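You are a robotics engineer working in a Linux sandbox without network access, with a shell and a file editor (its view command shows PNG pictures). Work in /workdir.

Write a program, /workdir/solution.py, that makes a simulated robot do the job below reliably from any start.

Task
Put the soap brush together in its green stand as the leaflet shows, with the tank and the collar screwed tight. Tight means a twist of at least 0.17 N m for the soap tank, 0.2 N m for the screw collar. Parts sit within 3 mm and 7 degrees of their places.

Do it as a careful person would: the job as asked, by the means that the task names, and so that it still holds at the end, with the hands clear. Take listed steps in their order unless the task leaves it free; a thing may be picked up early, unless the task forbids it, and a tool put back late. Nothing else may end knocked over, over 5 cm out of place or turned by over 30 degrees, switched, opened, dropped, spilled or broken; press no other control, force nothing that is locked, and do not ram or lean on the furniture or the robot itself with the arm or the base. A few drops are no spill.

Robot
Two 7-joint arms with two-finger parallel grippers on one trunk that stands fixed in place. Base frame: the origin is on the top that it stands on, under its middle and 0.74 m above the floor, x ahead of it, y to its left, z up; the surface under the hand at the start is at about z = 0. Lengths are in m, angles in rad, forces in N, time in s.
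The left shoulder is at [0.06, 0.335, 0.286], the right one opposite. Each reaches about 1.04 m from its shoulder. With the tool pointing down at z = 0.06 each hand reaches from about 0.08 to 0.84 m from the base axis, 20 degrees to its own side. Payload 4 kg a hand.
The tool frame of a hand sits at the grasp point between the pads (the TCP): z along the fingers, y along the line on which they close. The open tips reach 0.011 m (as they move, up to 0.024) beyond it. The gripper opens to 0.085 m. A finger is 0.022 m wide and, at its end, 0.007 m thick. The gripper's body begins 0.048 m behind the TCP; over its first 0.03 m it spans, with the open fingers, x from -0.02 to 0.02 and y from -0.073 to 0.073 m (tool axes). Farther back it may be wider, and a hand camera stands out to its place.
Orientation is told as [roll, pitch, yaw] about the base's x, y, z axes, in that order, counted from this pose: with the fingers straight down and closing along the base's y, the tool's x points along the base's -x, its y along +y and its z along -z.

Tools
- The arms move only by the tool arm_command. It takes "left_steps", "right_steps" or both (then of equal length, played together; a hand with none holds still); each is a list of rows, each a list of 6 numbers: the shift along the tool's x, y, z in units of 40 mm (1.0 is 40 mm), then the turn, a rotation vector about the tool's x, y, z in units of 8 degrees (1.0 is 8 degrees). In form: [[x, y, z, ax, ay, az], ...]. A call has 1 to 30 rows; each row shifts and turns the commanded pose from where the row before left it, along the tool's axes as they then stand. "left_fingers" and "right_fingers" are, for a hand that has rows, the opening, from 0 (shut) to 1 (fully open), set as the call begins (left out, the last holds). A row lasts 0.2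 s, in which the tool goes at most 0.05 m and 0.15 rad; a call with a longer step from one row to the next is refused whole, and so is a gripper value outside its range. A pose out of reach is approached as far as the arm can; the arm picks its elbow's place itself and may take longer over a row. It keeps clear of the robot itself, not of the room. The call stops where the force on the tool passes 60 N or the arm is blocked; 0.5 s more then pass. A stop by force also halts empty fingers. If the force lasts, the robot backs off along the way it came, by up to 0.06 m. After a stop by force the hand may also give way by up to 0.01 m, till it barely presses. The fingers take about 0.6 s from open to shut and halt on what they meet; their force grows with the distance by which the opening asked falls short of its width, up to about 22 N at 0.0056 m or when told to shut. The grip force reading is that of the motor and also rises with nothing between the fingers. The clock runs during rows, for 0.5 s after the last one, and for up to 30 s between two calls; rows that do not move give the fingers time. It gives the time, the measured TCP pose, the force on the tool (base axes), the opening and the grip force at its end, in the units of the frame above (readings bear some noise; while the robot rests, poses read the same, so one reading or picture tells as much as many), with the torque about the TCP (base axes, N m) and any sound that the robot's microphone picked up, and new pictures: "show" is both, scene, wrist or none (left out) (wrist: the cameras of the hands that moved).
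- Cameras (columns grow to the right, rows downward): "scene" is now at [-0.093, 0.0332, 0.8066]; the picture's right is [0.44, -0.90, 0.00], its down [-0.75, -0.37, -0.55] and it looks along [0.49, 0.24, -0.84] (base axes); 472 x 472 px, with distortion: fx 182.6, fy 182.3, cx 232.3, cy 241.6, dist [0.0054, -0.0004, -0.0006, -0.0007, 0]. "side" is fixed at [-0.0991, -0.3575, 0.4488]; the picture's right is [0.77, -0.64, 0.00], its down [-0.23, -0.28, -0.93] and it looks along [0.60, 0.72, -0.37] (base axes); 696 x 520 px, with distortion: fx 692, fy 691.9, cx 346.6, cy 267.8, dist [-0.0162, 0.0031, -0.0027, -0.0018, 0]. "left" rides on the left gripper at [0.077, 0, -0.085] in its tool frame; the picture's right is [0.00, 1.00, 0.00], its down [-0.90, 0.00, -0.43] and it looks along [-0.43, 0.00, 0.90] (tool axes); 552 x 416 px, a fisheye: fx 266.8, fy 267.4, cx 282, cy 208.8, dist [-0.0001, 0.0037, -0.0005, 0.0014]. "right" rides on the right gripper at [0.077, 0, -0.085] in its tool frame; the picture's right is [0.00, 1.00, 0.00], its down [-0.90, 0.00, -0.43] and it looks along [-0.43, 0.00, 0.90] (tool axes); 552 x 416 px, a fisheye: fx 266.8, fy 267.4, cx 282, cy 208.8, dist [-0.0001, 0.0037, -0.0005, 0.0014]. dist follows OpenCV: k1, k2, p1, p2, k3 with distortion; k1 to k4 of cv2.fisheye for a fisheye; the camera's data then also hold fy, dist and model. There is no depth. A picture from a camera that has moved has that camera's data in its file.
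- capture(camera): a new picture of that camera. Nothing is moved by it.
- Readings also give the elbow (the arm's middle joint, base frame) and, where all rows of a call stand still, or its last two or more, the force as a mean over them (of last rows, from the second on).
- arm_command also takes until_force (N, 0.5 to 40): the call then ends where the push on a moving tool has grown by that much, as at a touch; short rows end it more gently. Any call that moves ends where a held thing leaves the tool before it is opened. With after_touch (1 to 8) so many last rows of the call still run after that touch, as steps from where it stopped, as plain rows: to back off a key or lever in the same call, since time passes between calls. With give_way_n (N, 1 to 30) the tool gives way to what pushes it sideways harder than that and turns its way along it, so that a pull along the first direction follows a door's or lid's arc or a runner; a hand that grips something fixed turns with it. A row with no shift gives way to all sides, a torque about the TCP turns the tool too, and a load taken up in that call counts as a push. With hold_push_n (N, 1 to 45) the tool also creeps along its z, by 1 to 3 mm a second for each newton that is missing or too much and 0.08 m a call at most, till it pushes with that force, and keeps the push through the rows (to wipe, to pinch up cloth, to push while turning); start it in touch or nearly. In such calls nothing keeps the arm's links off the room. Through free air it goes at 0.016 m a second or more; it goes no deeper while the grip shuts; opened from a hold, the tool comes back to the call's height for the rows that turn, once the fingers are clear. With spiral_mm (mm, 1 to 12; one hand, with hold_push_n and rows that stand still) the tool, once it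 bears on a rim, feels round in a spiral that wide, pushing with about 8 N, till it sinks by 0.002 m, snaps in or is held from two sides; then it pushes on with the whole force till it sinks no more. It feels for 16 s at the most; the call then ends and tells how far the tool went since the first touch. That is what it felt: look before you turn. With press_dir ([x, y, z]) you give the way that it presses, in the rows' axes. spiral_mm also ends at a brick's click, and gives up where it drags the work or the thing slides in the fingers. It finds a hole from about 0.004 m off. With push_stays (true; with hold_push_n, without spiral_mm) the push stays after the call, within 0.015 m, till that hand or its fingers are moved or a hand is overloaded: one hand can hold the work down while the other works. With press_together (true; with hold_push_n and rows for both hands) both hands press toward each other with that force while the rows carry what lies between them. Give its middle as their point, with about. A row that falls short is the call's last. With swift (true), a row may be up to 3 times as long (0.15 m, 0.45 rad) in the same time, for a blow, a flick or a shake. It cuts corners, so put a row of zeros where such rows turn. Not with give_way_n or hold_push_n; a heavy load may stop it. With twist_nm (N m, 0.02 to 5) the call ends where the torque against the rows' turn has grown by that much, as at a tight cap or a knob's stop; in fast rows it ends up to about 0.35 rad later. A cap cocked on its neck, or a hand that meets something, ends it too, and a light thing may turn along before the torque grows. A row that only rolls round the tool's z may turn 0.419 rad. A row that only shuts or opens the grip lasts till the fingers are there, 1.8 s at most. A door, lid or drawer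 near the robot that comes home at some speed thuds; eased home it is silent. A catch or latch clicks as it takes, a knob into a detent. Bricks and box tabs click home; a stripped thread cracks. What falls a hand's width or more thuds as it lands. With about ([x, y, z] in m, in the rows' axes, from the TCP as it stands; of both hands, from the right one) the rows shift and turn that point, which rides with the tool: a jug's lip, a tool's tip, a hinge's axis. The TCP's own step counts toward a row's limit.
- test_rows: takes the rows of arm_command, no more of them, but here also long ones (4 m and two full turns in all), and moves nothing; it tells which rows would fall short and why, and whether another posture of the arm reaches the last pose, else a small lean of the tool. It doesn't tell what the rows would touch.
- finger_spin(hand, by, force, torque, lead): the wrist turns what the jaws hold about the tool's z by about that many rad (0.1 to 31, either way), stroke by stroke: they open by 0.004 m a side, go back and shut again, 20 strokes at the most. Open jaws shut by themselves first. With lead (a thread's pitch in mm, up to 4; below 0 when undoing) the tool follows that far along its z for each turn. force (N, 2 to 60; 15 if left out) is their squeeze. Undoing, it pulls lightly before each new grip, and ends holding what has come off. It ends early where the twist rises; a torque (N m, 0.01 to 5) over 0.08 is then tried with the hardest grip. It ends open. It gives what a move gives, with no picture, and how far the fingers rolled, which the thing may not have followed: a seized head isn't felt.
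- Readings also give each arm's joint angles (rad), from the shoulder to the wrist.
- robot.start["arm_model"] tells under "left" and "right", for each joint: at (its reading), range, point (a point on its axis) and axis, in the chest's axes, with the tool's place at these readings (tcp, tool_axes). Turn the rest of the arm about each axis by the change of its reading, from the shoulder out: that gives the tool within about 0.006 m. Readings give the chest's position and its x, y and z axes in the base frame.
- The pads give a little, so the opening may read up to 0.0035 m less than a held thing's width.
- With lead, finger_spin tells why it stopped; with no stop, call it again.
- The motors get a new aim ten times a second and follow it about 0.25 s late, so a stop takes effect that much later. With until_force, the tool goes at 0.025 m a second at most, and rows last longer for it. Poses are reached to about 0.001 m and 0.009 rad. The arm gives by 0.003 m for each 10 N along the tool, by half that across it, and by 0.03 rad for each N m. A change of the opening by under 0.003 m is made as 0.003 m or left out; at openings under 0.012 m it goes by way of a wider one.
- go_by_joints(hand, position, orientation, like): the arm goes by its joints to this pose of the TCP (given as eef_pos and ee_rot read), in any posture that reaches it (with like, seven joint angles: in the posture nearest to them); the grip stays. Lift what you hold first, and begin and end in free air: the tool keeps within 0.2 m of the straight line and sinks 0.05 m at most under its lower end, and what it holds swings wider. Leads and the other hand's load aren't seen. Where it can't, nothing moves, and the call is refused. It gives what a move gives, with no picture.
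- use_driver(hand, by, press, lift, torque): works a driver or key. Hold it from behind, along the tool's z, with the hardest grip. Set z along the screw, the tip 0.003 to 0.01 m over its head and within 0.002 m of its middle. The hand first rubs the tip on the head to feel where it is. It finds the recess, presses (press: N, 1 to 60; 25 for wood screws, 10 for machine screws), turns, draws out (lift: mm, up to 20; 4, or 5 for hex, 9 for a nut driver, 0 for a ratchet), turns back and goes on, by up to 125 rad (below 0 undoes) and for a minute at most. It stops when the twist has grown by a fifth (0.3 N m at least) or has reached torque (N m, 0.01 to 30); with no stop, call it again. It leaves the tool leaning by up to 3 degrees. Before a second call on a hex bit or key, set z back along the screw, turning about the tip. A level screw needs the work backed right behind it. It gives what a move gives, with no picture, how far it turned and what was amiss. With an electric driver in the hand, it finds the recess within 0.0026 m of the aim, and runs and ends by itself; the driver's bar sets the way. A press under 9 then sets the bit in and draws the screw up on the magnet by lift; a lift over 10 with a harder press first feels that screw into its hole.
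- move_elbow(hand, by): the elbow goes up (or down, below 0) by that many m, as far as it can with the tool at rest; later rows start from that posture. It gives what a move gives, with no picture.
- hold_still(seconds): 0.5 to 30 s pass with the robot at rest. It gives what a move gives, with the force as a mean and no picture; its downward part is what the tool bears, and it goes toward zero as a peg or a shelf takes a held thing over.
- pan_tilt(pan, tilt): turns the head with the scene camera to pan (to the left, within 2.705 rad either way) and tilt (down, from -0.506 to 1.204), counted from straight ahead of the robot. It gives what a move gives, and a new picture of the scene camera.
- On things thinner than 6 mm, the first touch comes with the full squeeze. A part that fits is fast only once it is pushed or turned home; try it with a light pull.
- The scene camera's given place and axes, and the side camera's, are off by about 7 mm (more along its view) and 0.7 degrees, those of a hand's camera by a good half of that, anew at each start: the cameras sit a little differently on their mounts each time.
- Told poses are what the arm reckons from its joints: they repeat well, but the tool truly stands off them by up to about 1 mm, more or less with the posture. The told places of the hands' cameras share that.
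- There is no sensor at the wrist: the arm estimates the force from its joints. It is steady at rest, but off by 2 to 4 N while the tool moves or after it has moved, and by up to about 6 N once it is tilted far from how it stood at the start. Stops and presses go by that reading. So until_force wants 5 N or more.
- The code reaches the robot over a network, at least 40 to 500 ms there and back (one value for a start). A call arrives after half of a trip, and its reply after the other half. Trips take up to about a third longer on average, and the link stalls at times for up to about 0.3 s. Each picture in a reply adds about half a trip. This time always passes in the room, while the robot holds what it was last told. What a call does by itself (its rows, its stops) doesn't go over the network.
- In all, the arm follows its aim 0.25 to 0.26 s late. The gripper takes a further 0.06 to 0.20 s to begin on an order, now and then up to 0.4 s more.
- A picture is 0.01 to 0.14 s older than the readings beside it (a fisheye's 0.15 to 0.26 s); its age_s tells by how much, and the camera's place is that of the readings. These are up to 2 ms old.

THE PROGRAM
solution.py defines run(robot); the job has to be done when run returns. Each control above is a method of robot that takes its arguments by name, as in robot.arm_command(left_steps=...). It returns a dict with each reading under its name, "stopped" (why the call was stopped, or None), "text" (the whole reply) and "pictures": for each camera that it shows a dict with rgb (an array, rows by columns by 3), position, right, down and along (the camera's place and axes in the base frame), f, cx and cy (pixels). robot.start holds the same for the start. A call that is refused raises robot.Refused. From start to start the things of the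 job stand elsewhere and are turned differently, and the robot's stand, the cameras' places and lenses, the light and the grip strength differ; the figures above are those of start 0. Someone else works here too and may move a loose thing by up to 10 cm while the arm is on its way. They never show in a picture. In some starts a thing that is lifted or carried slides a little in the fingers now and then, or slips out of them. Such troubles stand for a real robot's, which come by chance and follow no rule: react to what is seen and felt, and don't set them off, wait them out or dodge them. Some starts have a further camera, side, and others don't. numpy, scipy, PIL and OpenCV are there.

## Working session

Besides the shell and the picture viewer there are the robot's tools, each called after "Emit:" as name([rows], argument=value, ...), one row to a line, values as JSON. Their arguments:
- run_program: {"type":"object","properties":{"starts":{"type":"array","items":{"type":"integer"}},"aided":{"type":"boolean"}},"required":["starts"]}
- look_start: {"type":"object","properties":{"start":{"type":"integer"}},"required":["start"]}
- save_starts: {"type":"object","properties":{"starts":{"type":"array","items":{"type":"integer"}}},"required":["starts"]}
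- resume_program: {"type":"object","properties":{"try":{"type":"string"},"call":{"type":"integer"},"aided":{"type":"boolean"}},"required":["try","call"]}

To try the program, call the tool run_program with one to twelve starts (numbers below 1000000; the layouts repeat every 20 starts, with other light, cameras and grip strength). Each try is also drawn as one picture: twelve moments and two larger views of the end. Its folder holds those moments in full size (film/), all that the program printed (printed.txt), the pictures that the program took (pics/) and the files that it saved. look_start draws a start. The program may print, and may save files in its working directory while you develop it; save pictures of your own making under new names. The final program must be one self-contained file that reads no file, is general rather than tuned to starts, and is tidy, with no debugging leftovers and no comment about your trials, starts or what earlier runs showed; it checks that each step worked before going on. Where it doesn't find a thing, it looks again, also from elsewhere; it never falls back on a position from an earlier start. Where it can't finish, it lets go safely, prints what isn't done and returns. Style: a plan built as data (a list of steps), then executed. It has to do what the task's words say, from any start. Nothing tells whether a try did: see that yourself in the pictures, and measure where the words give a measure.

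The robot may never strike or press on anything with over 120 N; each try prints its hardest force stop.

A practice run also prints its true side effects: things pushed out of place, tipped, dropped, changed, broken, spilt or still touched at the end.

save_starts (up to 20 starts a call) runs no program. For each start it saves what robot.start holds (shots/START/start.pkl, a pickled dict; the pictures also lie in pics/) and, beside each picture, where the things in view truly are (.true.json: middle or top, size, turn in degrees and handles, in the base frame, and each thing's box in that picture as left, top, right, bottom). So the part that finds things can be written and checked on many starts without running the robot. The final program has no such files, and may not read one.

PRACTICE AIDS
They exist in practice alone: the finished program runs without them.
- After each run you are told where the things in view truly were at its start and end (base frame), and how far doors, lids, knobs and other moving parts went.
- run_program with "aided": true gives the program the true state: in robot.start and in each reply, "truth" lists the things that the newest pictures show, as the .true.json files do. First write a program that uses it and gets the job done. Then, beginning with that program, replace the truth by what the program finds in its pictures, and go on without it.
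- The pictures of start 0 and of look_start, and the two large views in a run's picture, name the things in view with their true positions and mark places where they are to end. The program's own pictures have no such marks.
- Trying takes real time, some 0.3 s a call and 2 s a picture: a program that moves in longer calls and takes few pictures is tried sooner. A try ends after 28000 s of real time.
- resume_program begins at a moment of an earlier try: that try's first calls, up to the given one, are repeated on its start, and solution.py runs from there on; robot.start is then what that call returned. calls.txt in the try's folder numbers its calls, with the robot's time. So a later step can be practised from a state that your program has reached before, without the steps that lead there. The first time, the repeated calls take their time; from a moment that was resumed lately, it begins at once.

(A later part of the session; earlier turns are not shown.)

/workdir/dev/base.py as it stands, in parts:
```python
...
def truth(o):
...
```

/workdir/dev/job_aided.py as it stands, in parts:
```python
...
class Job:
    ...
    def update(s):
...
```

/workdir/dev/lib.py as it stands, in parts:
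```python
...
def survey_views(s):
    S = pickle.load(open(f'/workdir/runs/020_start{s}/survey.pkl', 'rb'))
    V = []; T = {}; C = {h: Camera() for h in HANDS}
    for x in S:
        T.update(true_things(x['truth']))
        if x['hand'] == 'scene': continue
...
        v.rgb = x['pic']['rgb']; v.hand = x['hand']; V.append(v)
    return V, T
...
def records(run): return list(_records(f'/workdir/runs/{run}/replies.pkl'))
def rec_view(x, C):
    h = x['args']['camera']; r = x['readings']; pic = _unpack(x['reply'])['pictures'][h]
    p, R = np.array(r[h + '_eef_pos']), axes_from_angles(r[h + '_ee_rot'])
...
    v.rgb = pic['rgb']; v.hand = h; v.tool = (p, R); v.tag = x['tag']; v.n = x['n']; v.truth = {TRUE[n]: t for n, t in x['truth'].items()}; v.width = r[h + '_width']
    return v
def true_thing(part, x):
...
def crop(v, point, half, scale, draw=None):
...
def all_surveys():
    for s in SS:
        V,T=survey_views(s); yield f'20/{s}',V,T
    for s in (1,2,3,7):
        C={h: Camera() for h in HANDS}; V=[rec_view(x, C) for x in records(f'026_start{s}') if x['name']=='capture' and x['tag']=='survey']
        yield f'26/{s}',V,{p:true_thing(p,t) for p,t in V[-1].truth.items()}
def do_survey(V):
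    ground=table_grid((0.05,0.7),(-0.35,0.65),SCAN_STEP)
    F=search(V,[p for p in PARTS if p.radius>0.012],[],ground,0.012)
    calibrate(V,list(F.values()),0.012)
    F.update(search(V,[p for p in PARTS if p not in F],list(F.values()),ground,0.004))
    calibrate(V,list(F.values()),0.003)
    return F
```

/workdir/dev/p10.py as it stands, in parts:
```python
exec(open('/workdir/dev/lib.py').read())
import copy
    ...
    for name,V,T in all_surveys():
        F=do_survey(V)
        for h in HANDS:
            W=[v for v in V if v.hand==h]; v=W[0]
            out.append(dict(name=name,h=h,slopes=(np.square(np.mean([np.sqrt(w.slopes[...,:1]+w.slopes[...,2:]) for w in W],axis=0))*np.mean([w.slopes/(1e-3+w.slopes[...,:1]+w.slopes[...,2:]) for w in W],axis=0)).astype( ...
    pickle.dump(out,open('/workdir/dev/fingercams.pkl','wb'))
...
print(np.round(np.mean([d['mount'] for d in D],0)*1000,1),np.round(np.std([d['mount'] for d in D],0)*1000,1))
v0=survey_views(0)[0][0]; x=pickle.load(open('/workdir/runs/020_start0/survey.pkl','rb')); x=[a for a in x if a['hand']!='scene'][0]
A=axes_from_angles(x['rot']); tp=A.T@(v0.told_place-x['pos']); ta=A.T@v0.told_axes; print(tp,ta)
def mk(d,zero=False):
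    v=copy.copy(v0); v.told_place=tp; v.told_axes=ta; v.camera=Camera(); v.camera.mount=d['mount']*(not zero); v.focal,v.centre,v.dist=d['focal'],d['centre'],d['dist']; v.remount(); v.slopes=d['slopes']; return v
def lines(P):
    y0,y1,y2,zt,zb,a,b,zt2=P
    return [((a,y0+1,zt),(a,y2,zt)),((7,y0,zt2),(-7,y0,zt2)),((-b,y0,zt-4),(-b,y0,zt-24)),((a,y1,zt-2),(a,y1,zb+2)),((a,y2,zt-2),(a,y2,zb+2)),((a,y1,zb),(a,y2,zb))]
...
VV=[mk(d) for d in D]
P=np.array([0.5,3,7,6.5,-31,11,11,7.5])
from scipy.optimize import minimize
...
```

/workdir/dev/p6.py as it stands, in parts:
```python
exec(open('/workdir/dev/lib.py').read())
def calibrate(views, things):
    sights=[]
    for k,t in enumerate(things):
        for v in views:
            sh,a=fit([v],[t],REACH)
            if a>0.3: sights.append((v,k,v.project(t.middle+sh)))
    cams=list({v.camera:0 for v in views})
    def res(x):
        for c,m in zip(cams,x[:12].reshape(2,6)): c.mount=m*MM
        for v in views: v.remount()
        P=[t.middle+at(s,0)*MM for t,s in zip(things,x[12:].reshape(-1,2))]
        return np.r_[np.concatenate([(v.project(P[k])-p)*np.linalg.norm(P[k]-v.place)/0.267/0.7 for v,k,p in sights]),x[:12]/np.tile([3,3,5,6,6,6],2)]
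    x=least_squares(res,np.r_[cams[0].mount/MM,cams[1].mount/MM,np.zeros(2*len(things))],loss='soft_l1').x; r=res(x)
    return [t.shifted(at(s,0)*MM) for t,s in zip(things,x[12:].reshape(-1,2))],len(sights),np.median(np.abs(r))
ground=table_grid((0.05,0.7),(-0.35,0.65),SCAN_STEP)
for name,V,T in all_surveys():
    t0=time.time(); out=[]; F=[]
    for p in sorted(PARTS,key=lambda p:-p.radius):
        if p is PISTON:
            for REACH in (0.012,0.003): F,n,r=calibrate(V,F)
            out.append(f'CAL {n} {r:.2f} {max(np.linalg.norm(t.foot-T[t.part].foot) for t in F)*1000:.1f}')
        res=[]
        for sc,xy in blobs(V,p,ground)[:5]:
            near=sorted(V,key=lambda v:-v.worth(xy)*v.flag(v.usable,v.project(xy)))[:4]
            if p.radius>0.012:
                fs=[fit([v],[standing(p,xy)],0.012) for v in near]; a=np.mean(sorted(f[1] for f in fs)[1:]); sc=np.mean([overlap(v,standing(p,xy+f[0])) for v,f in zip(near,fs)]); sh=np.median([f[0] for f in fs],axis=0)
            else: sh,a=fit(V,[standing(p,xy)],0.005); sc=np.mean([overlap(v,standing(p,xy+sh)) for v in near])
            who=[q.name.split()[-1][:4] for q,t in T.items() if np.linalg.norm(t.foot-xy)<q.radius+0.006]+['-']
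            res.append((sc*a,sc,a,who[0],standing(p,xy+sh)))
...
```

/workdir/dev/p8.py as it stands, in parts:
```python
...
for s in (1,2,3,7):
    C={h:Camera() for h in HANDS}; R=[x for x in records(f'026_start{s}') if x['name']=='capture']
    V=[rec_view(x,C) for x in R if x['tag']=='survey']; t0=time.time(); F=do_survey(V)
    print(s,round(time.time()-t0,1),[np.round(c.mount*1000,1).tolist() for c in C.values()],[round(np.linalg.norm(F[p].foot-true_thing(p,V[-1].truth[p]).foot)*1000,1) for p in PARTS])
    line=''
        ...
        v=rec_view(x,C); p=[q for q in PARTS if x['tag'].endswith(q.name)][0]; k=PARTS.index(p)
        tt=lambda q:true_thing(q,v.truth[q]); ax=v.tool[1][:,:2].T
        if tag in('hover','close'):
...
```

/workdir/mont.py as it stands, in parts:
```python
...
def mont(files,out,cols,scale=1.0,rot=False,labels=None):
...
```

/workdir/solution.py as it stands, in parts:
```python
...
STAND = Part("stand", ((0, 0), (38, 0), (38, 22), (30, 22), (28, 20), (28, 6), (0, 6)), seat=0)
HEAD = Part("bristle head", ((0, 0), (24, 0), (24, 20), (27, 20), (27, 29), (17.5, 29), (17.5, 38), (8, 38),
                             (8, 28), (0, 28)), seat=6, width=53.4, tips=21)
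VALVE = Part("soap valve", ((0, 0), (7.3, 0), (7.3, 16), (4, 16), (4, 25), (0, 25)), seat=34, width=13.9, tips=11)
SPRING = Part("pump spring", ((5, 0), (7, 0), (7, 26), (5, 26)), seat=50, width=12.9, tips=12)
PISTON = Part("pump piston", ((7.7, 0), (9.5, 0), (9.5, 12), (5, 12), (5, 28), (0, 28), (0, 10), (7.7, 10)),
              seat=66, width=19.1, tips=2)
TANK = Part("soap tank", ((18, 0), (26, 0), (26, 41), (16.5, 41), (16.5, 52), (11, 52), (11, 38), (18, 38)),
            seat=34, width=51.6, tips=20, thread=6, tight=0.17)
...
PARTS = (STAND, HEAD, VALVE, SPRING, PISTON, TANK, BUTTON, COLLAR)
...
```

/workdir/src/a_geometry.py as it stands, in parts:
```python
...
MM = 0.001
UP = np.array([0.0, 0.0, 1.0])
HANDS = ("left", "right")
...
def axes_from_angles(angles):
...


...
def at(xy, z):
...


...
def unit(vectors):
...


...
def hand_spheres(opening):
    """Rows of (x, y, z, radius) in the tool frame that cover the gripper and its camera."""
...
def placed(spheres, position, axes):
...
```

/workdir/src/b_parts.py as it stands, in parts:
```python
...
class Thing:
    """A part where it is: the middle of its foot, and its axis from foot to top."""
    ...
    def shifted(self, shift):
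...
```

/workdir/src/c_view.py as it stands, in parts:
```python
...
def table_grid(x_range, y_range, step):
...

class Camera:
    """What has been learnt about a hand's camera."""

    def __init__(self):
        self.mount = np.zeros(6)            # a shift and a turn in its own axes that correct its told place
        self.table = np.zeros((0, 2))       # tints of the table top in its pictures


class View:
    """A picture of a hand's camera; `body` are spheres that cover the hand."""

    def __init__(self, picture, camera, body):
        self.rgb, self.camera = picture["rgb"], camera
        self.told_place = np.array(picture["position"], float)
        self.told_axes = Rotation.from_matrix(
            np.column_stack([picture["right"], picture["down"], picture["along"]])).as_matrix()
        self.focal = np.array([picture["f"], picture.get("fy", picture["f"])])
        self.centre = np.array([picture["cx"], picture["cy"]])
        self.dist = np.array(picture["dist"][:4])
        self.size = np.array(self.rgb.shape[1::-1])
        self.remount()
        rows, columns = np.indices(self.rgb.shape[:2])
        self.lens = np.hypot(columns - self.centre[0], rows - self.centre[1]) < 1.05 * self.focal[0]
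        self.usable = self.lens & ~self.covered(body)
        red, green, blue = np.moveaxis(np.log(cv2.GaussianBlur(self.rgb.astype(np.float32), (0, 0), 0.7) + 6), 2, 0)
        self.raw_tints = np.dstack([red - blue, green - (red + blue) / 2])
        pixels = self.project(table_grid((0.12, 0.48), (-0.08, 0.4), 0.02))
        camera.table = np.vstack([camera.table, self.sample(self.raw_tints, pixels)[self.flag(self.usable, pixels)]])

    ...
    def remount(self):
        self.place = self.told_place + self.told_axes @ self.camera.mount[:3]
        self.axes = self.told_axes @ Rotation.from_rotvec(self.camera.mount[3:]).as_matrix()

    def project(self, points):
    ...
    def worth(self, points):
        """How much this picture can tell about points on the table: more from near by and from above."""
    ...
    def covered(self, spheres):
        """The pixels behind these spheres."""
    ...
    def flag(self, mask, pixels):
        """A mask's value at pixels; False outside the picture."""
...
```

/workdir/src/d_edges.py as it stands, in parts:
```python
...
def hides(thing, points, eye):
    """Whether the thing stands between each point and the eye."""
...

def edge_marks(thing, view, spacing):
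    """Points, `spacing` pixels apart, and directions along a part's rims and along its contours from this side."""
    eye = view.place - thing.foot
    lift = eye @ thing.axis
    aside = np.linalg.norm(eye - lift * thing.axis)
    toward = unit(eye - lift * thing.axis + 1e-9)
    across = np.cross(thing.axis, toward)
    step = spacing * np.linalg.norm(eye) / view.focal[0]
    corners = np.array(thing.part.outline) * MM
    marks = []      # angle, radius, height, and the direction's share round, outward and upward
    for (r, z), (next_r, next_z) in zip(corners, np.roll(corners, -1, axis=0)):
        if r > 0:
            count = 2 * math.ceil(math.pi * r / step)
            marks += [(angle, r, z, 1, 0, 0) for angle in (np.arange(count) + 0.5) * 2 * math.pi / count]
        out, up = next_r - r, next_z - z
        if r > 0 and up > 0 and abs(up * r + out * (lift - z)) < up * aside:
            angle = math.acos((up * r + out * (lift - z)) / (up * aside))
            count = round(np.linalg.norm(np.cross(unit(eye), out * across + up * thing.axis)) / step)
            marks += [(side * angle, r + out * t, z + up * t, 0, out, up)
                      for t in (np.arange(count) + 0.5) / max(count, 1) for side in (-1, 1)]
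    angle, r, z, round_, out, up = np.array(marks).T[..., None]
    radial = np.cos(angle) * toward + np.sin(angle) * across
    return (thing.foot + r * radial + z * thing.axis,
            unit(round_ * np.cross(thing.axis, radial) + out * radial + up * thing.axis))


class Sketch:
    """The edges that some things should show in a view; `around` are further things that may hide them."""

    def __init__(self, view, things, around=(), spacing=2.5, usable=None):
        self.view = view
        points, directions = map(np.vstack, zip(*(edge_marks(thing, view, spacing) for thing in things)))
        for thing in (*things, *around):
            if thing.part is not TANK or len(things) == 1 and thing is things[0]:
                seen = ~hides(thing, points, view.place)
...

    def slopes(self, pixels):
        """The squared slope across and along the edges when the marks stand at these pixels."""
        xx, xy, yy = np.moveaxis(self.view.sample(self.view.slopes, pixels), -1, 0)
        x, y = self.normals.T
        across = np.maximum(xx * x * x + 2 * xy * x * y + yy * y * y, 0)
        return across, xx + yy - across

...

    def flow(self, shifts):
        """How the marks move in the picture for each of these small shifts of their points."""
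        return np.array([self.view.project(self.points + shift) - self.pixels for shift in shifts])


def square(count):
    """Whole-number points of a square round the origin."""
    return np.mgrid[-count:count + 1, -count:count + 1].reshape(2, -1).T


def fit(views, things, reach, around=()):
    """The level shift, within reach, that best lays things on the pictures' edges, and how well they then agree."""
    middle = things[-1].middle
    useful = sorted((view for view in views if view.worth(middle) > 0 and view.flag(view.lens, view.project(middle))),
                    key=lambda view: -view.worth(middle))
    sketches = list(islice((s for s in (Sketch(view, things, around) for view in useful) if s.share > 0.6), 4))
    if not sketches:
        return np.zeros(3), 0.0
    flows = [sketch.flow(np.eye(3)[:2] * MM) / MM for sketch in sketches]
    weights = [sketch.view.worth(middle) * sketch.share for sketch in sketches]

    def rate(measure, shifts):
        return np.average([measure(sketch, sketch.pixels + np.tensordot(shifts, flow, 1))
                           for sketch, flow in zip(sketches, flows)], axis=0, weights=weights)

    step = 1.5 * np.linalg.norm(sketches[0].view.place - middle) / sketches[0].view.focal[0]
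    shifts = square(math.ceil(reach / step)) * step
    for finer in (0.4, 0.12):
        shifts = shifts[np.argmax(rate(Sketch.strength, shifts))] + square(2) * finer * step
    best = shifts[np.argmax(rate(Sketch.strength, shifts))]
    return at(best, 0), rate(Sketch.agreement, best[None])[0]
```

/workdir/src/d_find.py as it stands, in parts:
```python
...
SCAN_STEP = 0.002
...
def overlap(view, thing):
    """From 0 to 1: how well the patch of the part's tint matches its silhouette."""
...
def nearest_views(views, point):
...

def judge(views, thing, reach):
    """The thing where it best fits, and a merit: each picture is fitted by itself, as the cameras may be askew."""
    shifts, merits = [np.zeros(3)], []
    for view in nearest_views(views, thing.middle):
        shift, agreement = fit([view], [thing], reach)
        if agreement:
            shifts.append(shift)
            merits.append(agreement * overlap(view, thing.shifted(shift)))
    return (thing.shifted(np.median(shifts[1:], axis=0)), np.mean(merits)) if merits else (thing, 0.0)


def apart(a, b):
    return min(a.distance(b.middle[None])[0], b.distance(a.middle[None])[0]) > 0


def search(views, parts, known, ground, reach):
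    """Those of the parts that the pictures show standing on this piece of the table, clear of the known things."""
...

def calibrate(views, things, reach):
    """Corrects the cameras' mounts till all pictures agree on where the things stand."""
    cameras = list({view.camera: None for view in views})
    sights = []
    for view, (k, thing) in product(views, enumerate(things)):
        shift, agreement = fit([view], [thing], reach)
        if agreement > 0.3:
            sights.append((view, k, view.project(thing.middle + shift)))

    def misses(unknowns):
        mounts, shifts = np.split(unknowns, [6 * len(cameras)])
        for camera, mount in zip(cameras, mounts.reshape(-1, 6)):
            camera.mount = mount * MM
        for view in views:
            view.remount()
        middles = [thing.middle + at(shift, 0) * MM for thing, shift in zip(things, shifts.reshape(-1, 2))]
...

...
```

```bash
cd /workdir && python3 - <<'E'
s=open('src/c_view.py').read()
a=s.index('class Camera:'); b=s.index('        rows, columns = np.indices')
s=s[:a]+'''class Camera:
    """A hand's camera: its place on the tool as first told, and what has been learnt about it since."""

    def __init__(self, picture, position, axes):
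        self.place = axes.T @ (picture["position"] - position)
        self.axes = axes.T @ Rotation.from_matrix(
            np.column_stack([picture["right"], picture["down"], picture["along"]])).as_matrix()
        self.mount = np.zeros(6)            # a shift and a turn in its own axes that correct the place
        self.table = np.zeros((0, 2))       # tints of the table top in its pictures


class View:
    """A picture of a hand's camera, taken at this pose and opening of the tool."""

    def __init__(self, picture, camera, position, axes, opening):
        self.rgb, self.camera = picture["rgb"], camera
        self.tcp, self.tool, self.opening = position, axes, opening
        self.focal = np.array([picture["f"], picture.get("fy", picture["f"])])
        self.centre = np.array([picture["cx"], picture["cy"]])
        self.dist = np.array(picture["dist"][:4])
        self.size = np.array(self.rgb.shape[1::-1])
        self.remount()
'''+s[b:]
s=s.replace("~self.covered(body)","~self.covered(placed(hand_spheres(opening), position, axes))")
s=s.replace('''        self.place = self.told_place + self.told_axes @ self.camera.mount[:3]
        self.axes = self.told_axes @ Rotation.from_rotvec(self.camera.mount[3:]).as_matrix()
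''','''        camera = self.camera
        self.place = self.tcp + self.tool @ (camera.place + camera.axes @ camera.mount[:3])
        self.axes = self.tool @ camera.axes @ Rotation.from_rotvec(camera.mount[3:]).as_matrix()
''')
open('src/c_view.py','w').write(s)
s=open('dev/lib.py').read()
s=s.replace("C = {h: Camera() for h in HANDS}","C = {}").replace("C={h: Camera() for h in HANDS}","C={}")
s=s.replace("v = View(x['pic'], C[x['hand']], placed(hand_spheres(0.085), np.array(x['pos']), axes_from_angles(x['rot'])))","p, R = np.array(x['pos']), axes_from_angles(x['rot']); v = View(x['pic'], C.setdefault(x['hand'], Camera(x['pic'], p, R)), p, R, 0.0851)")
s=s.replace("v = View(pic, C[h], placed(hand_spheres(r[h + '_width']), p, R))","v = View(pic, C.setdefault(h, Camera(pic, p, R)), p, R, r[h + '_width'])").replace("v.tool = (p, R); ","")
open('dev/lib.py','w').write(s)
s=open('dev/p8.py').read()
s=s.replace("C={h:Camera() for h in HANDS}","C={}").replace("v.tool[1]","v.tool").replace("round(np.linalg.norm(F[p].foot-true_thing(p,V[-1].truth[p]).foot)*1000,1)","round(float(np.linalg.norm(F[p].foot-true_thing(p,V[-1].truth[p]).foot))*1000,1)")
open('dev/p8.py','w').write(s)
s=open('dev/p10.py').read()
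s=s.replace("mount=v.camera.mount.copy(),","mount=v.camera.mount.copy(),tp=v.camera.place,ta=v.camera.axes,")
s=s.replace("F=do_survey(V)","F=do_survey(V); print(name,len(F),[round(float(np.linalg.norm(F[p].foot-T[p].foot))*1000,1) for p in PARTS if p in F])")
a=s.index('v0=survey'); b=s.index('def lines')
s=s[:a]+'''v0=survey_views(0)[0][0]
def mk(d,zero=False):
    v=copy.copy(v0); v.camera=copy.copy(v0.camera); v.tcp=np.zeros(3); v.tool=np.eye(3); v.camera.place=d['tp']; v.camera.axes=d['ta']; v.camera.mount=d['mount']*(not zero); v.focal,v.centre,v.dist=d['focal'],d['centre'],d['dist']; v.remount(); v.slopes=d['slopes']; return v
print('place',np.mean([mk(d).place for d in D],0)*1000)
'''+s[b:]
s=s.replace("P=np.array([0.5,3,7,6.5,-31,11,11,7.5])","P=np.array([-0.5,1.76,6.65,7,-27.1,11,9.2,8.6])")
open('dev/p10.py','w').write(s)
E
rm dev/fingercams.pkl; python3 dev/p10.py & python3 dev/p8.py > /tmp/o8; wait; cat /tmp/o8
```

```text
20/0 8 [0.1, 0.6, 1.1, 0.7, 0.7, 0.7, 0.2, 0.6]
20/1 8 [1.0, 0.8, 0.1, 2.5, 0.2, 1.7, 0.5, 1.2]
20/2 8 [0.2, 0.5, 0.3, 1.3, 0.1, 0.7, 0.7, 0.3]
20/4 8 [0.4, 0.8, 0.5, 0.7, 0.5, 0.3, 0.2, 0.0]
20/5 8 [0.4, 1.2, 0.6, 1.3, 0.8, 0.9, 0.8, 0.6]
20/7 8 [0.6, 0.9, 1.3, 0.5, 1.5, 0.9, 0.9, 1.0]
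20/8 8 [1.0, 0.5, 0.4, 1.4, 1.0, 0.8, 0.7, 0.6]
20/10 8 [0.4, 0.7, 0.5, 1.3, 0.6, 0.2, 1.2, 0.3]
20/12 8 [1.8, 3.2, 3.3, 2.9, 2.7, 1.3, 1.9, 0.5]
20/14 8 [0.2, 0.8, 0.3, 0.4, 0.4, 0.4, 0.7, 0.7]
20/15 8 [0.5, 0.6, 0.6, 0.6, 1.0, 0.6, 0.5, 0.3]
20/17 8 [0.8, 0.8, 1.1, 0.3, 0.2, 0.6, 0.5, 0.4]
26/1 8 [1.0, 0.9, 0.6, 1.6, 0.3, 1.4, 0.6, 0.9]
26/2 8 [0.1, 0.4, 0.6, 1.0, 0.2, 0.9, 0.6, 0.6]
26/3 8 [0.2, 0.7, 0.7, 1.7, 0.4, 0.2, 0.8, 0.3]
26/7 8 [0.4, 0.8, 1.2, 0.8, 1.3, 1.1, 0.5, 1.0]
[ 2.3 -0.4  2.4 -3.4  0.1 -1.9] [3.2 2.2 5.  5.2 4.4 4.7]
place [ 76.22356786   1.97432188 -82.92546323]
offsets mean [[1.4, 0.3], [1.01, -0.25]] sd [[1.13, 1.89], [1.55, 1.92]] agree 0.77
[ -0.54   1.68   6.56   7.07 -27.13  11.     9.28   8.78] -2.594046048943871
offsets mean [[1.22, 0.28], [1.21, -0.24]] sd [[1.13, 1.89], [1.55, 1.91]] agree 0.77
[ -0.56   1.68   6.56   7.06 -27.13  11.     9.26   8.76] -2.5945774196298834
offsets mean [[1.21, 0.27], [1.22, -0.25]] sd [[1.12, 1.9], [1.55, 1.91]] agree 0.77
[ -0.55   1.68   6.56   7.07 -27.14  11.     9.25   8.77] -2.594622767951063
offsets mean [[1.21, 0.27], [1.2, -0.27]] sd [[1.14, 1.89], [1.55, 1.93]] agree 0.77
[ -0.57   1.68   6.57   7.06 -27.13  11.     9.21   8.74] -2.594496781000858
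zero mount [[-5.43, 0.54], [-1.98, 1.51]] [[7.07, 5.63], [8.46, 5.52]] 19.279999999999998
1 4.5 [[6.6, 3.4, 2.0, 5.5, -2.7, 1.9], [4.1, -0.7, -3.7, 9.4, 3.9, 0.9]] [1.0, 0.9, 0.6, 1.6, 0.3, 1.4, 0.6, 0.9]
  head l h [-1.5  1.9] 0.85 0.92 | c [-0.8  0.8] 0.75 0.91 | aside [0.5 1.6] 0.69 | after [-0.4  0.6] 0.82 0.91
  valv l h [-0.3  1.3] 0.81 0.91 | c [-0.5  1.3] 0.83 0.88 | aside [-0.6  1.3] 0.88 | after [-0.3  1.5] 0.80 0.68
  spri l h [-0.   1.6] 0.63 0.81 | c [-0.5  1.6] 0.63 0.73 | aside [-0.9  1.2] 0.86 | after [2.1 1.4] 0.55 0.57
  pist l h [-0.2  0.4] 0.79 0.89 | c [-0.8  0.8] 0.84 0.92 | aside [-0.7  0.8] 0.85 | after [-0.8  1.2] 0.77 0.80
  tank l h [0.  0.6] 0.74 0.88 | c [-0.5  0.9] 0.78 0.90 | aside [-0.2  0.7] 0.78 | after [-0.9  0.8] 0.73 0.82
2 4.4 [[4.8, -1.7, -0.9, -1.9, 6.1, -11.4], [1.9, -1.9, -2.8, -4.2, 0.6, -2.3]] [0.1, 0.4, 0.6, 1.0, 0.2, 0.9, 0.6, 0.6]
  head r h [ 0.1 -0.5] 0.82 0.90 | c [ 0.5 -0.1] 0.75 0.90 | aside [-0.4  0. ] 0.60 | after [ 0.5 -0.2] 0.68 0.90
  valv r h [1.  0.1] 0.68 0.77 | c [ 0.2 -0.2] 0.67 0.85 | aside [ 0.8 -0.4] 0.75 | after [ 0.3 -0.5] 0.70 0.67
  spri r h [0.9 0.1] 0.66 0.57 | c [-0.1 -0.4] 0.73 0.50 | aside [0.5 0. ] 0.75 | after [ 0.6 -0.6] 0.66 0.59
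  pist r h [ 0.6 -0. ] 0.59 0.26 | c [ 0.2 -0.2] 0.70 0.24 | aside [0.9 0.2] 0.70 | after [ 0.6 -0.1] 0.75 0.63
  tank r h [ 0.2 -0.8] 0.64 0.82 | c [ 0.1 -0.7] 0.74 0.86 | aside [ 0.8 -0.1] 0.68 | after [0.2 0.1] 0.72 0.77
3 4.3 [[0.9, 2.9, -9.6, -6.4, -0.9, -7.0], [-0.1, -3.4, -0.4, 0.4, -1.0, 2.5]] [0.2, 0.7, 0.7, 1.7, 0.4, 0.2, 0.8, 0.3]
  head l h [-0.7  0.9] 0.82 0.89 | c [-0.4  1.3] 0.78 0.90 | aside [-0.1 -0. ] 0.62 | after [-0.4  0.3] 0.64 0.89
  valv l h [-0.2  0.9] 0.70 0.87 | c [-0.1  1. ] 0.81 0.85 | aside [0.2 0.8] 0.76 | after [0.1 0.3] 0.68 0.67
  spri l h [-0.3  0.7] 0.67 0.78 | c [-0.5  1.3] 0.51 0.84 | aside [-0.4  0.9] 0.77 | after [-0.8  0.4] 0.83 0.53
  pist r h [-0.2  0.9] 0.66 0.84 | c [-0.4  1.1] 0.59 0.83 | aside [0.3 0.5] 0.83 | after [-0.1  0.3] 0.72 0.48
  tank r h [-0.1  0.5] 0.70 0.85 | c [-0.3  0.5] 0.76 0.87 | aside [0.4 0.5] 0.75 | after [0.3 0.7] 0.63 0.68
  butt r h [0.5 0. ] 0.77 0.94 | c [0.3 0.5] 0.79 0.94 | aside [0.3 0.3] 0.75 | after [-0.1  0.9] 0.84 0.91
  coll r h [-0.3  0.3] 0.97 0.93 | c [-1.1  0.4] 0.92 0.92 | aside [-0.5  0.9] 0.93 | after [-0.1  0.4] 0.94 0.62
7 4.6 [[3.9, 0.1, 5.5, -6.8, 0.9, -3.3], [0.1, 1.4, 7.9, -5.8, 3.9, -9.3]] [0.4, 0.8, 1.2, 0.8, 1.3, 1.1, 0.5, 1.0]
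  head l h [-0.  -0.1] 0.81 0.92 | c [-0.  -0.2] 0.68 0.91 | aside [0.2 0.2] 0.69 | after [-0.2  0.7] 0.73 0.86
  valv l h [0.1 0.3] 0.75 0.89 | c [ 0.3 -0. ] 0.70 0.87 | aside [1.  0.1] 0.80 | after [0.3 0. ] 0.69 0.62
  spri l h [ 0.4 -0.4] 0.58 0.77 | c [-0.4  0.4] 0.55 0.69 | aside [0.9 1. ] 0.73 | after [-0.6 -0.3] 0.64 0.38
  pist l h [-0.4 -0.1] 0.67 0.67 | c [-0.7  0. ] 0.68 0.74 | aside [0.3 0.5] 0.86 | after [-0.4 -0.6] 0.73 0.79
  tank l h [-0.9 -0.2] 0.69 0.87 | c [-1.1 -0.1] 0.73 0.88 | aside [0.5 0.5] 0.75 | after [-0.7 -0.7] 0.69 0.71
  butt l h [0.1 0.9] 0.81 0.94 | c [-0.5  1.1] 0.72 0.96 | aside [1.5 1.5] 0.75 | after [-0.   1.2] 0.72 0.91
  coll l h [-0.4  0.6] 0.88 0.93 | c [-0.5  0.9] 0.83 0.94 | aside [0.2 1.4] 0.90 | after [0.9 1.5] 0.92 0.62
```

```bash
cd /workdir && python3 - <<'E'
s=open('src/d_edges.py').read()
a=s.index('class Sketch:'); b=s.index('    def slopes(self, pixels)')
s=s[:a]+'''def visible_marks(view, thing, around=()):
    """The marks of a part that neither it nor the things around it hide; the tank is clear."""
    points, directions = edge_marks(thing, view)
    for other in (thing, *(other for other in around if other.part is not TANK)):
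        seen = ~hides(other, points, view.place)
        points, directions = points[seen], directions[seen]
    return points, directions


class Sketch:
    """Marks on edges that a view should show, as far as they fall within a mask."""

    def __init__(self, view, points, directions, mask):
        self.view = view
        pixels = view.project(points)
        keep = view.flag(mask, pixels)
        self.share = keep.sum() / max(len(keep), 1)
        self.points, self.pixels = points[keep], pixels[keep]
        along = unit(view.project(self.points + 0.1 * MM * directions[keep]) - self.pixels)
        self.normals = along[:, ::-1] * [1, -1]

'''+s[b:]
s=s.replace("def edge_marks(thing, view, spacing):","def edge_marks(thing, view, spacing=2.5):")
a=s.index('    def flow(self')
s=s[:a]+'''    def flow(self, shifts):
        """How the marks move in the picture for each of these small shifts of their points."""
        return np.array([self.view.project(self.points + shift) - self.pixels for shift in shifts])


def lattice(count, dimensions=2):
    """Whole-number points of a square or cube round the origin."""
    return np.indices([2 * count + 1] * dimensions).reshape(dimensions, -1).T - count


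def align(sketches, flows, reach, weights=None):
    """The mix of flows, each up to `reach`, that best lays sketches on their pictures; and how well they then agree."""
    def rate(measure, mixes):
        return np.average([measure(sketch, sketch.pixels + np.tensordot(mixes, flow, 1))
                           for sketch, flow in zip(sketches, flows)], axis=0, weights=weights)

    steps = 1.5 / np.sqrt(np.square(flows[0]).sum(axis=2).mean(axis=1))
    counts = np.ceil(reach / steps).astype(int)
    mixes = (np.indices(2 * counts + 1).reshape(len(steps), -1).T - counts) * steps
    for finer in (0.4, 0.2, 0.08):
        mixes = mixes[np.argmax(rate(Sketch.strength, mixes))] + lattice(2, len(steps)) * finer * steps
    best = mixes[np.argmax(rate(Sketch.strength, mixes))]
    return best, rate(Sketch.agreement, best[None])[0]


def fit(view, thing, reach, around=()):
    """The thing shifted over the table onto its edges in the picture, and how well they agree; 0 if it isn't in view."""
    if not view.worth(thing.middle) or not view.flag(view.lens, view.project(thing.middle)):
        return thing, 0.0
    sketch = Sketch(view, *visible_marks(view, thing, around), view.usable)
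    if sketch.share < 0.6:
        return thing, 0.0
    shift, agreement = align([sketch], [sketch.flow(np.eye(3)[:2] * MM)], reach / MM)
    return thing.shifted(at(shift, 0) * MM), agreement


def fit_held(view, thing):
    """A held part slid and tipped between the pads onto its edges in the picture, and how well they agree."""
    points, directions = visible_marks(view, thing)
    x, y, z = view.tool.T
    between = np.abs((points - view.tcp) @ y) < view.opening / 2 - 0.3 * MM
    sketch = Sketch(view, points[between], directions[between], view.lens)
    sight = unit(thing.middle - view.place)
    across, degree = np.cross(y, sight), math.radians(1) * y
    flows = sketch.flow([across * MM, sight * MM, np.cross(degree, sketch.points - thing.middle)])
    mix, agreement = align([sketch], [flows], np.array([6, 4, 10]))
    turn = Rotation.from_rotvec(degree * mix[2])
    middle = thing.middle + (mix[0] * across + mix[1] * sight) * MM
    return Thing(thing.part, middle + turn.apply(thing.foot - thing.middle), turn.apply(thing.axis)), agreement


FINGER_EDGES = np.array([     # ends of the edges of one open fingertip, in mm in the tool frame
    [(11, 43, 7.1), (11, 49.1, 7.1)], [(11, 44.2, -27.1), (11, 49.1, -27.1)],
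    [(11, 44.2, 5), (11, 44.2, -25)], [(11, 49.1, 5), (11, 49.1, -25)],
    [(7, 42, 8.8), (-7, 42, 8.8)], [(-9.2, 42, 3), (-9.2, 42, -17)]])


def sight_finger(views, side):
    """A point of an open finger, and the pixel at which these pictures of one camera show it."""
    ends = FINGER_EDGES * [1, side, 1] * MM
    points = np.linspace(ends[:, 0], ends[:, 1], 10, axis=1).reshape(-1, 3)
    directions = np.repeat(unit(ends[:, 1] - ends[:, 0]), 10, axis=0)
    sketches = [Sketch(view, view.tcp + points @ view.tool.T, directions @ view.tool.T, view.lens) for view in views]
    offset, agreement = align(sketches, [np.eye(2)[:, None]] * len(views), 24)
    point = sketches[0].points.mean(axis=0)
    return [(views[0], point, views[0].project(point) + offset)] if agreement > 0.4 else []
'''
open('src/d_edges.py','w').write(s)
s=open('src/d_find.py').read()
a=s.index('def judge'); b=s.index('def apart')
s=s[:a]+'''def judge(views, thing, reach):
    """The thing where it best fits the nearest pictures, and how well it does."""
    fits = [(view, *fit(view, thing, reach)) for view in nearest_views(views, thing.middle)]
    fits = [(fitted.foot, agreement * overlap(view, fitted)) for view, fitted, agreement in fits if agreement]
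    if not fits:
        return thing, 0.0
    feet, merits = zip(*fits)
    return Thing(thing.part, np.median(feet, axis=0), thing.axis), np.mean(merits)


'''+s[b:]
a=s.index('def calibrate')
s=s[:a]+'''def calibrate(views, things):
    """Corrects the cameras' mounts till the fingers show where they are and all pictures agree on the things."""
    cameras = list({view.camera: None for view in views})
    fingers = [sight for camera, side in product(cameras, (-1, 1))
               for sight in sight_finger([view for view in views if view.camera is camera], side)]
    fits = [(view, k, *fit(view, thing, 0.005)) for view, (k, thing) in product(views, enumerate(things))]
    sights = [(view, k, view.project(fitted.middle)) for view, k, fitted, agreement in fits if agreement > 0.3]

    def miss(view, point, pixel):
        return (view.project(point) - pixel) / view.focal * np.linalg.norm(point - view.place) / MM

    def misses(unknowns):
        mounts, shifts = np.split(unknowns, [6 * len(cameras)])
        for camera, mount in zip(cameras, mounts.reshape(-1, 6)):
            camera.mount = mount * MM
        for view in views:
            view.remount()
        middles = [thing.middle + at(shift, 0) * MM for thing, shift in zip(things, shifts.reshape(-1, 2))]
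        return np.concatenate([*(miss(*sight) / 0.2 for sight in fingers),
                               *(miss(view, middles[k], pixel) / 0.7 for view, k, pixel in sights),
                               mounts / np.tile([3, 3, 5, 6, 6, 6], len(cameras)), shifts / 20])

    start = np.r_[np.ravel([camera.mount / MM for camera in cameras]), np.zeros(2 * len(things))]
    solved = least_squares(misses, start, loss="soft_l1", f_scale=2).x
    misses(solved)
    for thing, shift in zip(things, solved[6 * len(cameras):].reshape(-1, 2)):
        thing.foot = thing.foot + at(shift, 0) * MM
'''
open('src/d_find.py','w').write(s)
s=open('dev/lib.py').read()
s=s[:s.index('def do_survey')]+'''def do_survey(V):
    ground=table_grid((0.05,0.7),(-0.35,0.65),SCAN_STEP)
    calibrate(V,[])
    F=search(V,[p for p in PARTS if p.radius>0.012],[],ground,0.01)
    calibrate(V,list(F.values()))
    F.update(search(V,[p for p in PARTS if p not in F],list(F.values()),ground,0.004))
    return F
'''
open('dev/lib.py','w').write(s)
E
cat > dev/p8.py <<'E'
exec(open('/workdir/dev/lib.py').read())
for s in (1,2,3,7):
    C={}; R=[x for x in records(f'026_start{s}') if x['name']=='capture']
    V=[rec_view(x,C) for x in R if x['tag']=='survey']; t0=time.time(); F=do_survey(V)
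    print(s,round(time.time()-t0,1),[np.round(c.mount*1000,1).tolist() for c in C.values()],[round(float(np.linalg.norm(F[p].foot-true_thing(p,V[-1].truth[p]).foot))*1000,1) for p in PARTS])
    line=''
    for x in R:
        tag=x['tag'].split()[0]
        if tag not in('close','aside','gripped','lifted','over'): continue
        v=rec_view(x,C); p=[q for q in PARTS if x['tag'].endswith(q.name)][0]; k=PARTS.index(p)
        tt=lambda q:true_thing(q,v.truth[q]); ax=v.tool[:,:2].T
        if tag=='close':
            t,a=fit(v,tt(p),0.008); line+=f'c {np.round(ax@(t.foot-tt(p).foot)*1000,1)} '; continue
        if tag=='gripped': load=(v.tool.T@(t.foot-v.tcp)*[1,0,1],v.tool.T@UP)
        h=Thing(p,v.tcp+v.tool@load[0],v.tool@load[1]); f,a=fit_held(v,h); sight=unit(h.middle-v.place); d=(f.middle-h.middle)*1000
        line+=f'| {tag[0]} {d@np.cross(v.tool[:,1],sight):.1f} {d@sight:.1f} {math.degrees(np.cross(h.axis,f.axis)@v.tool[:,1]):.0f} a{a*100:.0f} '
        if tag=='aside':
            base=STAND if k==1 else HEAD if k<6 else TANK
            t,a=fit(v,tt(base),0.008,around=[tt(q) for q in PARTS[:k] if q is not base]); line+=f'base {np.round(ax@(t.foot-tt(base).foot)*1000,1)} '
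        if tag=='over': print(' ',p.name.split()[1][:4],v.hand[0],line); line=''
E
cat > dev/p11.py <<'E'
exec(open('/workdir/dev/lib.py').read())
for name,V,T in all_surveys():
    F=do_survey(V); print(name,len(F),[round(float(np.linalg.norm(F[p].foot-T[p].foot))*1000,1) for p in PARTS if p in F],[np.round(c.mount*1000).tolist() for c in {v.camera:0 for v in V}])
E
python3 dev/p11.py & python3 dev/p8.py > /tmp/o8; wait; cat /tmp/o8
```

```text
20/0 8 [0.5, 0.6, 1.0, 0.3, 0.7, 0.8, 0.3, 0.9] [[-3.0, 0.0, 9.0, 0.0, 3.0, 4.0], [-4.0, -2.0, 11.0, -6.0, -7.0, 6.0]]
20/1 8 [1.1, 0.7, 0.1, 2.5, 0.4, 1.5, 0.5, 1.3] [[5.0, -4.0, -3.0, 5.0, 3.0, 2.0], [6.0, 1.0, 2.0, 2.0, 2.0, 4.0]]
20/2 8 [0.2, 0.5, 0.1, 1.9, 0.4, 0.7, 0.7, 0.3] [[1.0, -3.0, -4.0, -2.0, -1.0, -0.0], [3.0, -4.0, -3.0, -2.0, 6.0, -11.0]]
20/4 8 [0.3, 0.7, 0.3, 1.1, 0.4, 0.4, 0.2, 0.2] [[-0.0, -1.0, 0.0, -4.0, -7.0, -7.0], [6.0, 1.0, -5.0, -3.0, -2.0, -1.0]]
20/5 8 [0.3, 1.0, 0.9, 1.2, 0.8, 1.0, 0.6, 0.5] [[-5.0, 4.0, -1.0, 5.0, 6.0, -3.0], [5.0, 5.0, 9.0, -10.0, 3.0, -1.0]]
20/7 8 [0.6, 0.7, 0.8, 1.0, 1.2, 0.8, 0.9, 0.7] [[2.0, -1.0, 8.0, -9.0, 1.0, 2.0], [4.0, -2.0, 6.0, -10.0, 4.0, -1.0]]
20/8 8 [0.8, 0.5, 0.3, 1.4, 0.5, 0.8, 0.4, 0.8] [[1.0, -1.0, 5.0, 2.0, -2.0, 5.0], [3.0, 0.0, 7.0, -11.0, -1.0, -1.0]]
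20/10 8 [0.5, 0.7, 0.5, 1.7, 0.8, 0.4, 1.1, 0.3] [[6.0, -3.0, 1.0, -2.0, 6.0, 6.0], [5.0, 2.0, 3.0, -9.0, 6.0, -4.0]]
20/12 8 [1.5, 2.8, 3.4, 3.2, 2.7, 1.1, 1.8, 0.4] [[1.0, 1.0, -1.0, -0.0, 6.0, 2.0], [-4.0, -2.0, 2.0, 4.0, 7.0, -9.0]]
20/14 8 [0.2, 0.7, 0.7, 0.5, 0.4, 0.4, 0.8, 0.7] [[-2.0, -1.0, 5.0, -2.0, -4.0, -2.0], [2.0, -4.0, 6.0, -4.0, 2.0, 4.0]]
20/15 8 [0.6, 0.5, 0.5, 0.7, 1.2, 0.5, 0.5, 0.4] [[1.0, 3.0, 4.0, -7.0, 1.0, 2.0], [3.0, 3.0, 3.0, -4.0, -5.0, -8.0]]
20/17 8 [0.9, 1.0, 0.7, 0.7, 0.5, 0.5, 0.4, 0.4] [[-2.0, -2.0, 8.0, -16.0, 3.0, -4.0], [-2.0, -1.0, 5.0, -7.0, -3.0, -4.0]]
26/1 8 [1.0, 0.8, 0.8, 0.8, 0.9, 1.2, 0.5, 1.0] [[4.0, 3.0, 3.0, 4.0, 1.0, 3.0], [4.0, -3.0, -2.0, 6.0, 3.0, 0.0]]
26/2 8 [0.2, 0.6, 0.8, 1.7, 0.3, 0.8, 0.5, 0.6] [[4.0, -1.0, -1.0, -1.0, 8.0, -11.0], [2.0, -2.0, -3.0, -4.0, 1.0, -2.0]]
26/3 8 [0.3, 0.6, 0.6, 1.6, 0.2, 0.3, 0.7, 0.3] [[0.0, 2.0, -10.0, -7.0, 1.0, -6.0], [-1.0, -3.0, -1.0, -0.0, 1.0, 3.0]]
26/7 8 [0.5, 0.9, 1.5, 1.4, 1.4, 1.0, 0.8, 1.0] [[3.0, -1.0, 7.0, -8.0, 3.0, -3.0], [1.0, 1.0, 8.0, -6.0, 3.0, -9.0]]
1 4.8 [[4.4, 2.8, 2.9, 4.1, 1.4, 2.5], [4.3, -2.6, -2.5, 5.9, 3.2, 0.5]] [1.0, 0.8, 0.8, 0.8, 0.9, 1.2, 0.5, 1.0]
  head l c [-0.3 -0.7] | g -0.3 0.8 -1 a69 | l -0.3 0.5 -1 a69 | a -0.1 0.8 -0 a67 base [0.6 0. ] | o -0.1 0.5 0 a62 
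  valv l c [-0.1 -0.3] | g -0.6 10.3 4 a46 | l -0.5 7.0 -0 a46 | a -0.5 2.3 -2 a54 base [-0.4 -0.1] | o -0.5 8.0 3 a51 
  spri l c [0.1 0. ] | g 0.0 13.8 5 a65 | l -0.6 13.8 1 a48 | a -0.8 16.3 0 a58 base [-0.8 -0.1] | o -0.8 14.5 0 a67 
  pist l c [-0.3 -0.7] | g -0.3 3.3 4 a46 | l -0.2 -0.3 -1 a47 | a -0.2 -0.0 -1 a49 base [-0.8 -0.6] | o -0.3 0.0 -1 a51 
  tank l c [-0.1 -0.7] | g -0.4 -1.6 0 a86 | l -0.3 -1.6 0 a86 | a -0.3 -1.6 0 a74 base [-0.3 -0.4] | o -0.4 -1.3 0 a82 
2 4.8 [[3.9, -1.3, -1.2, -0.8, 7.9, -10.7], [2.0, -2.0, -2.7, -4.1, 0.8, -1.5]] [0.2, 0.6, 0.8, 1.7, 0.3, 0.8, 0.5, 0.6]
  head r c [ 0.5 -0.1] | g 0.1 2.2 -1 a67 | l 0.0 2.0 -2 a68 | a 0.5 1.2 0 a66 base [-0.3  0.1] | o 0.5 1.2 0 a66 
  valv r c [ 0.3 -0.2] | g 0.5 10.1 2 a60 | l 0.4 10.1 1 a64 | a 0.4 6.1 1 a62 base [ 0.9 -0.3] | o 0.5 6.1 1 a62 
  spri r c [ 0.  -0.4] | g 0.6 -0.4 -12 a39 | l 0.4 18.5 4 a44 | a 1.5 19.7 -10 a45 base [0.5 0.1] | o 3.5 11.8 -12 a46 
  pist r c [ 0.3 -0.2] | g 0.2 0.7 -2 a56 | l 0.1 0.0 -3 a44 | a 0.3 1.8 -1 a49 base [0.9 0.2] | o 0.2 -0.0 -2 a50 
  tank r c [ 0.1 -0.7] | g -0.5 -0.4 0 a76 | l -0.5 -0.3 0 a80 | a -0.5 -0.4 0 a82 base [0.8 0.1] | o -0.5 -0.4 0 a83 
3 4.8 [[0.1, 2.4, -9.5, -7.0, 0.6, -6.3], [-1.0, -3.5, -0.7, -0.1, 0.9, 3.0]] [0.3, 0.6, 0.6, 1.6, 0.2, 0.3, 0.7, 0.3]
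  head l c [-0.1  0.7] | g 0.3 1.9 -1 a66 | l 0.3 1.9 -1 a69 | a 0.5 1.5 -0 a66 base [ 0.2 -0.5] | o 0.5 2.2 -1 a64 
  valv l c [0.3 0.5] | g -0.2 15.0 5 a54 | l -0.0 13.9 5 a67 | a -0.0 11.1 3 a62 base [0.6 0.4] | o -0.1 12.2 2 a55 
  spri l c [0.1 0.8] | g -0.4 3.1 -2 a56 | l -0.5 -0.9 -3 a55 | a 0.0 13.2 0 a74 base [-0.   0.5] | o -0.7 16.7 -2 a61 
  pist r c [-0.4  0.4] | g 0.2 0.7 -1 a59 | l 0.3 1.0 -1 a55 | a -1.0 -1.0 -2 a44 base [0.2 0.1] | o -1.1 -1.7 -3 a37 
  tank r c [-0.3 -0.1] | g -0.0 -1.0 0 a82 | l -0.0 -0.7 0 a80 | a -0.0 -0.7 0 a78 base [ 0.3 -0.4] | o -0.1 -0.7 0 a73 
  butt r c [ 0.2 -0.1] | g -0.4 1.4 1 a53 | l -0.5 2.3 1 a67 | a -0.4 2.9 3 a56 base [ 0.4 -0.3] | o -0.7 4.9 15 a56 
  coll r c [-1.1 -0.3] | g 0.1 0.6 -2 a77 | l 0.2 0.6 -1 a70 | a 0.5 2.1 -1 a76 base [-0.5  0.4] | o 0.5 2.1 -1 a73 
7 4.7 [[2.6, -0.6, 6.6, -7.9, 3.2, -3.0], [0.7, 1.0, 8.2, -6.3, 2.7, -9.3]] [0.5, 0.9, 1.5, 1.4, 1.4, 1.0, 0.8, 1.0]
  head l c [ 0.7 -1.1] | g -0.1 0.7 0 a62 | l -0.2 0.7 -0 a60 | a -0.3 0.7 -0 a59 base [ 0.3 -0.7] | o -0.4 0.3 -0 a55 
  valv l c [ 1.2 -0.9] | g -0.7 11.8 3 a54 | l -0.8 11.8 3 a65 | a -0.9 5.7 -1 a55 base [ 1.2 -0.8] | o -1.2 6.6 -2 a62 
  spri l c [ 0.6 -0.5] | g 0.6 9.2 -3 a59 | l 0.6 9.2 -3 a56 | a -0.8 6.1 0 a51 base [1.  0.1] | o -0.8 5.8 0 a60 
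  pist l c [-0.1 -0.8] | g 0.0 -0.9 -3 a58 | l 0.1 -0.9 -3 a52 | a 0.1 -0.9 -2 a53 base [ 0.5 -0.3] | o -0.1 -0.6 -3 a52 
  tank l c [-0.3 -1. ] | g -0.2 -1.0 0 a84 | l -0.2 -1.0 0 a80 | a -0.0 -1.0 0 a82 base [ 0.6 -0.4] | o -0.1 -1.0 0 a80 
  butt l c [0.2 0.2] | g -0.3 0.8 2 a46 | l -0.4 0.8 2 a59 | a -0.3 1.3 2 a54 base [1.4 0.6] | o -0.5 4.2 14 a51 
  coll l c [0.3 0. ] | g -0.1 -0.6 3 a69 | l -0.1 -0.0 2 a73 | a 0.1 0.9 -0 a76 base [0.3 0.6] | o 0.1 0.6 -0 a72 
```

```bash
cd /workdir && cat > dev/p12.py <<'E'
exec(open('/workdir/dev/lib.py').read())
ims=[]
for s in (2,3,7):
    C={}; R=[x for x in records(f'026_start{s}') if x['name']=='capture']
    V=[rec_view(x,C) for x in R if x['tag']=='survey']; F=do_survey(V)
    for x in R:
        tag=x['tag'].split()[0]
        if tag not in('close','aside','gripped'): continue
        p=[q for q in PARTS if x['tag'].endswith(q.name)][0]
        if p not in (VALVE,SPRING,PISTON): continue
        v=rec_view(x,C); tt=lambda q:true_thing(q,v.truth[q])
        if tag=='close': t,a=fit(v,tt(p),0.008); continue
        if tag=='gripped': load=(v.tool.T@(t.foot-v.tcp)*[1,0,1],v.tool.T@UP); continue
        h=Thing(p,v.tcp+v.tool@load[0],v.tool@load[1]); P,D=visible_marks(v,h)
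        v.rgb=np.clip(v.rgb*1.6,0,255).astype(np.uint8)
        ims+=[crop(v,h.middle,40,5)[:,60:-60],crop(v,h.middle,40,5,[(v.project(P),(0,255,255))])[:,60:-60]]
mont(ims,'/workdir/m.png',6)
V,T=survey_views(12); F=do_survey(V)
for p in PARTS: print(p.name,T[p].foot,np.round((F[p].foot-T[p].foot)*1000,1))
E
python3 dev/p12.py
```

```text
stand [0.244 0.165 0.   ] [-1.5  0.4  0. ]
bristle head [0.316 0.287 0.   ] [-2.7  0.7  0. ]
soap valve [0.249 0.356 0.   ] [-3.4  0.   0. ]
pump spring [0.383 0.276 0.   ] [-3.2  0.4  0. ]
pump piston [0.429 0.277 0.   ] [-2.7  0.1  0. ]
soap tank [0.331 0.041 0.   ] [-0.9  0.6  0. ]
pump button [0.085 0.22  0.   ] [-1.5 -0.9  0. ]
screw collar [ 0.359 -0.033  0.   ] [-0.3  0.3  0. ]
```

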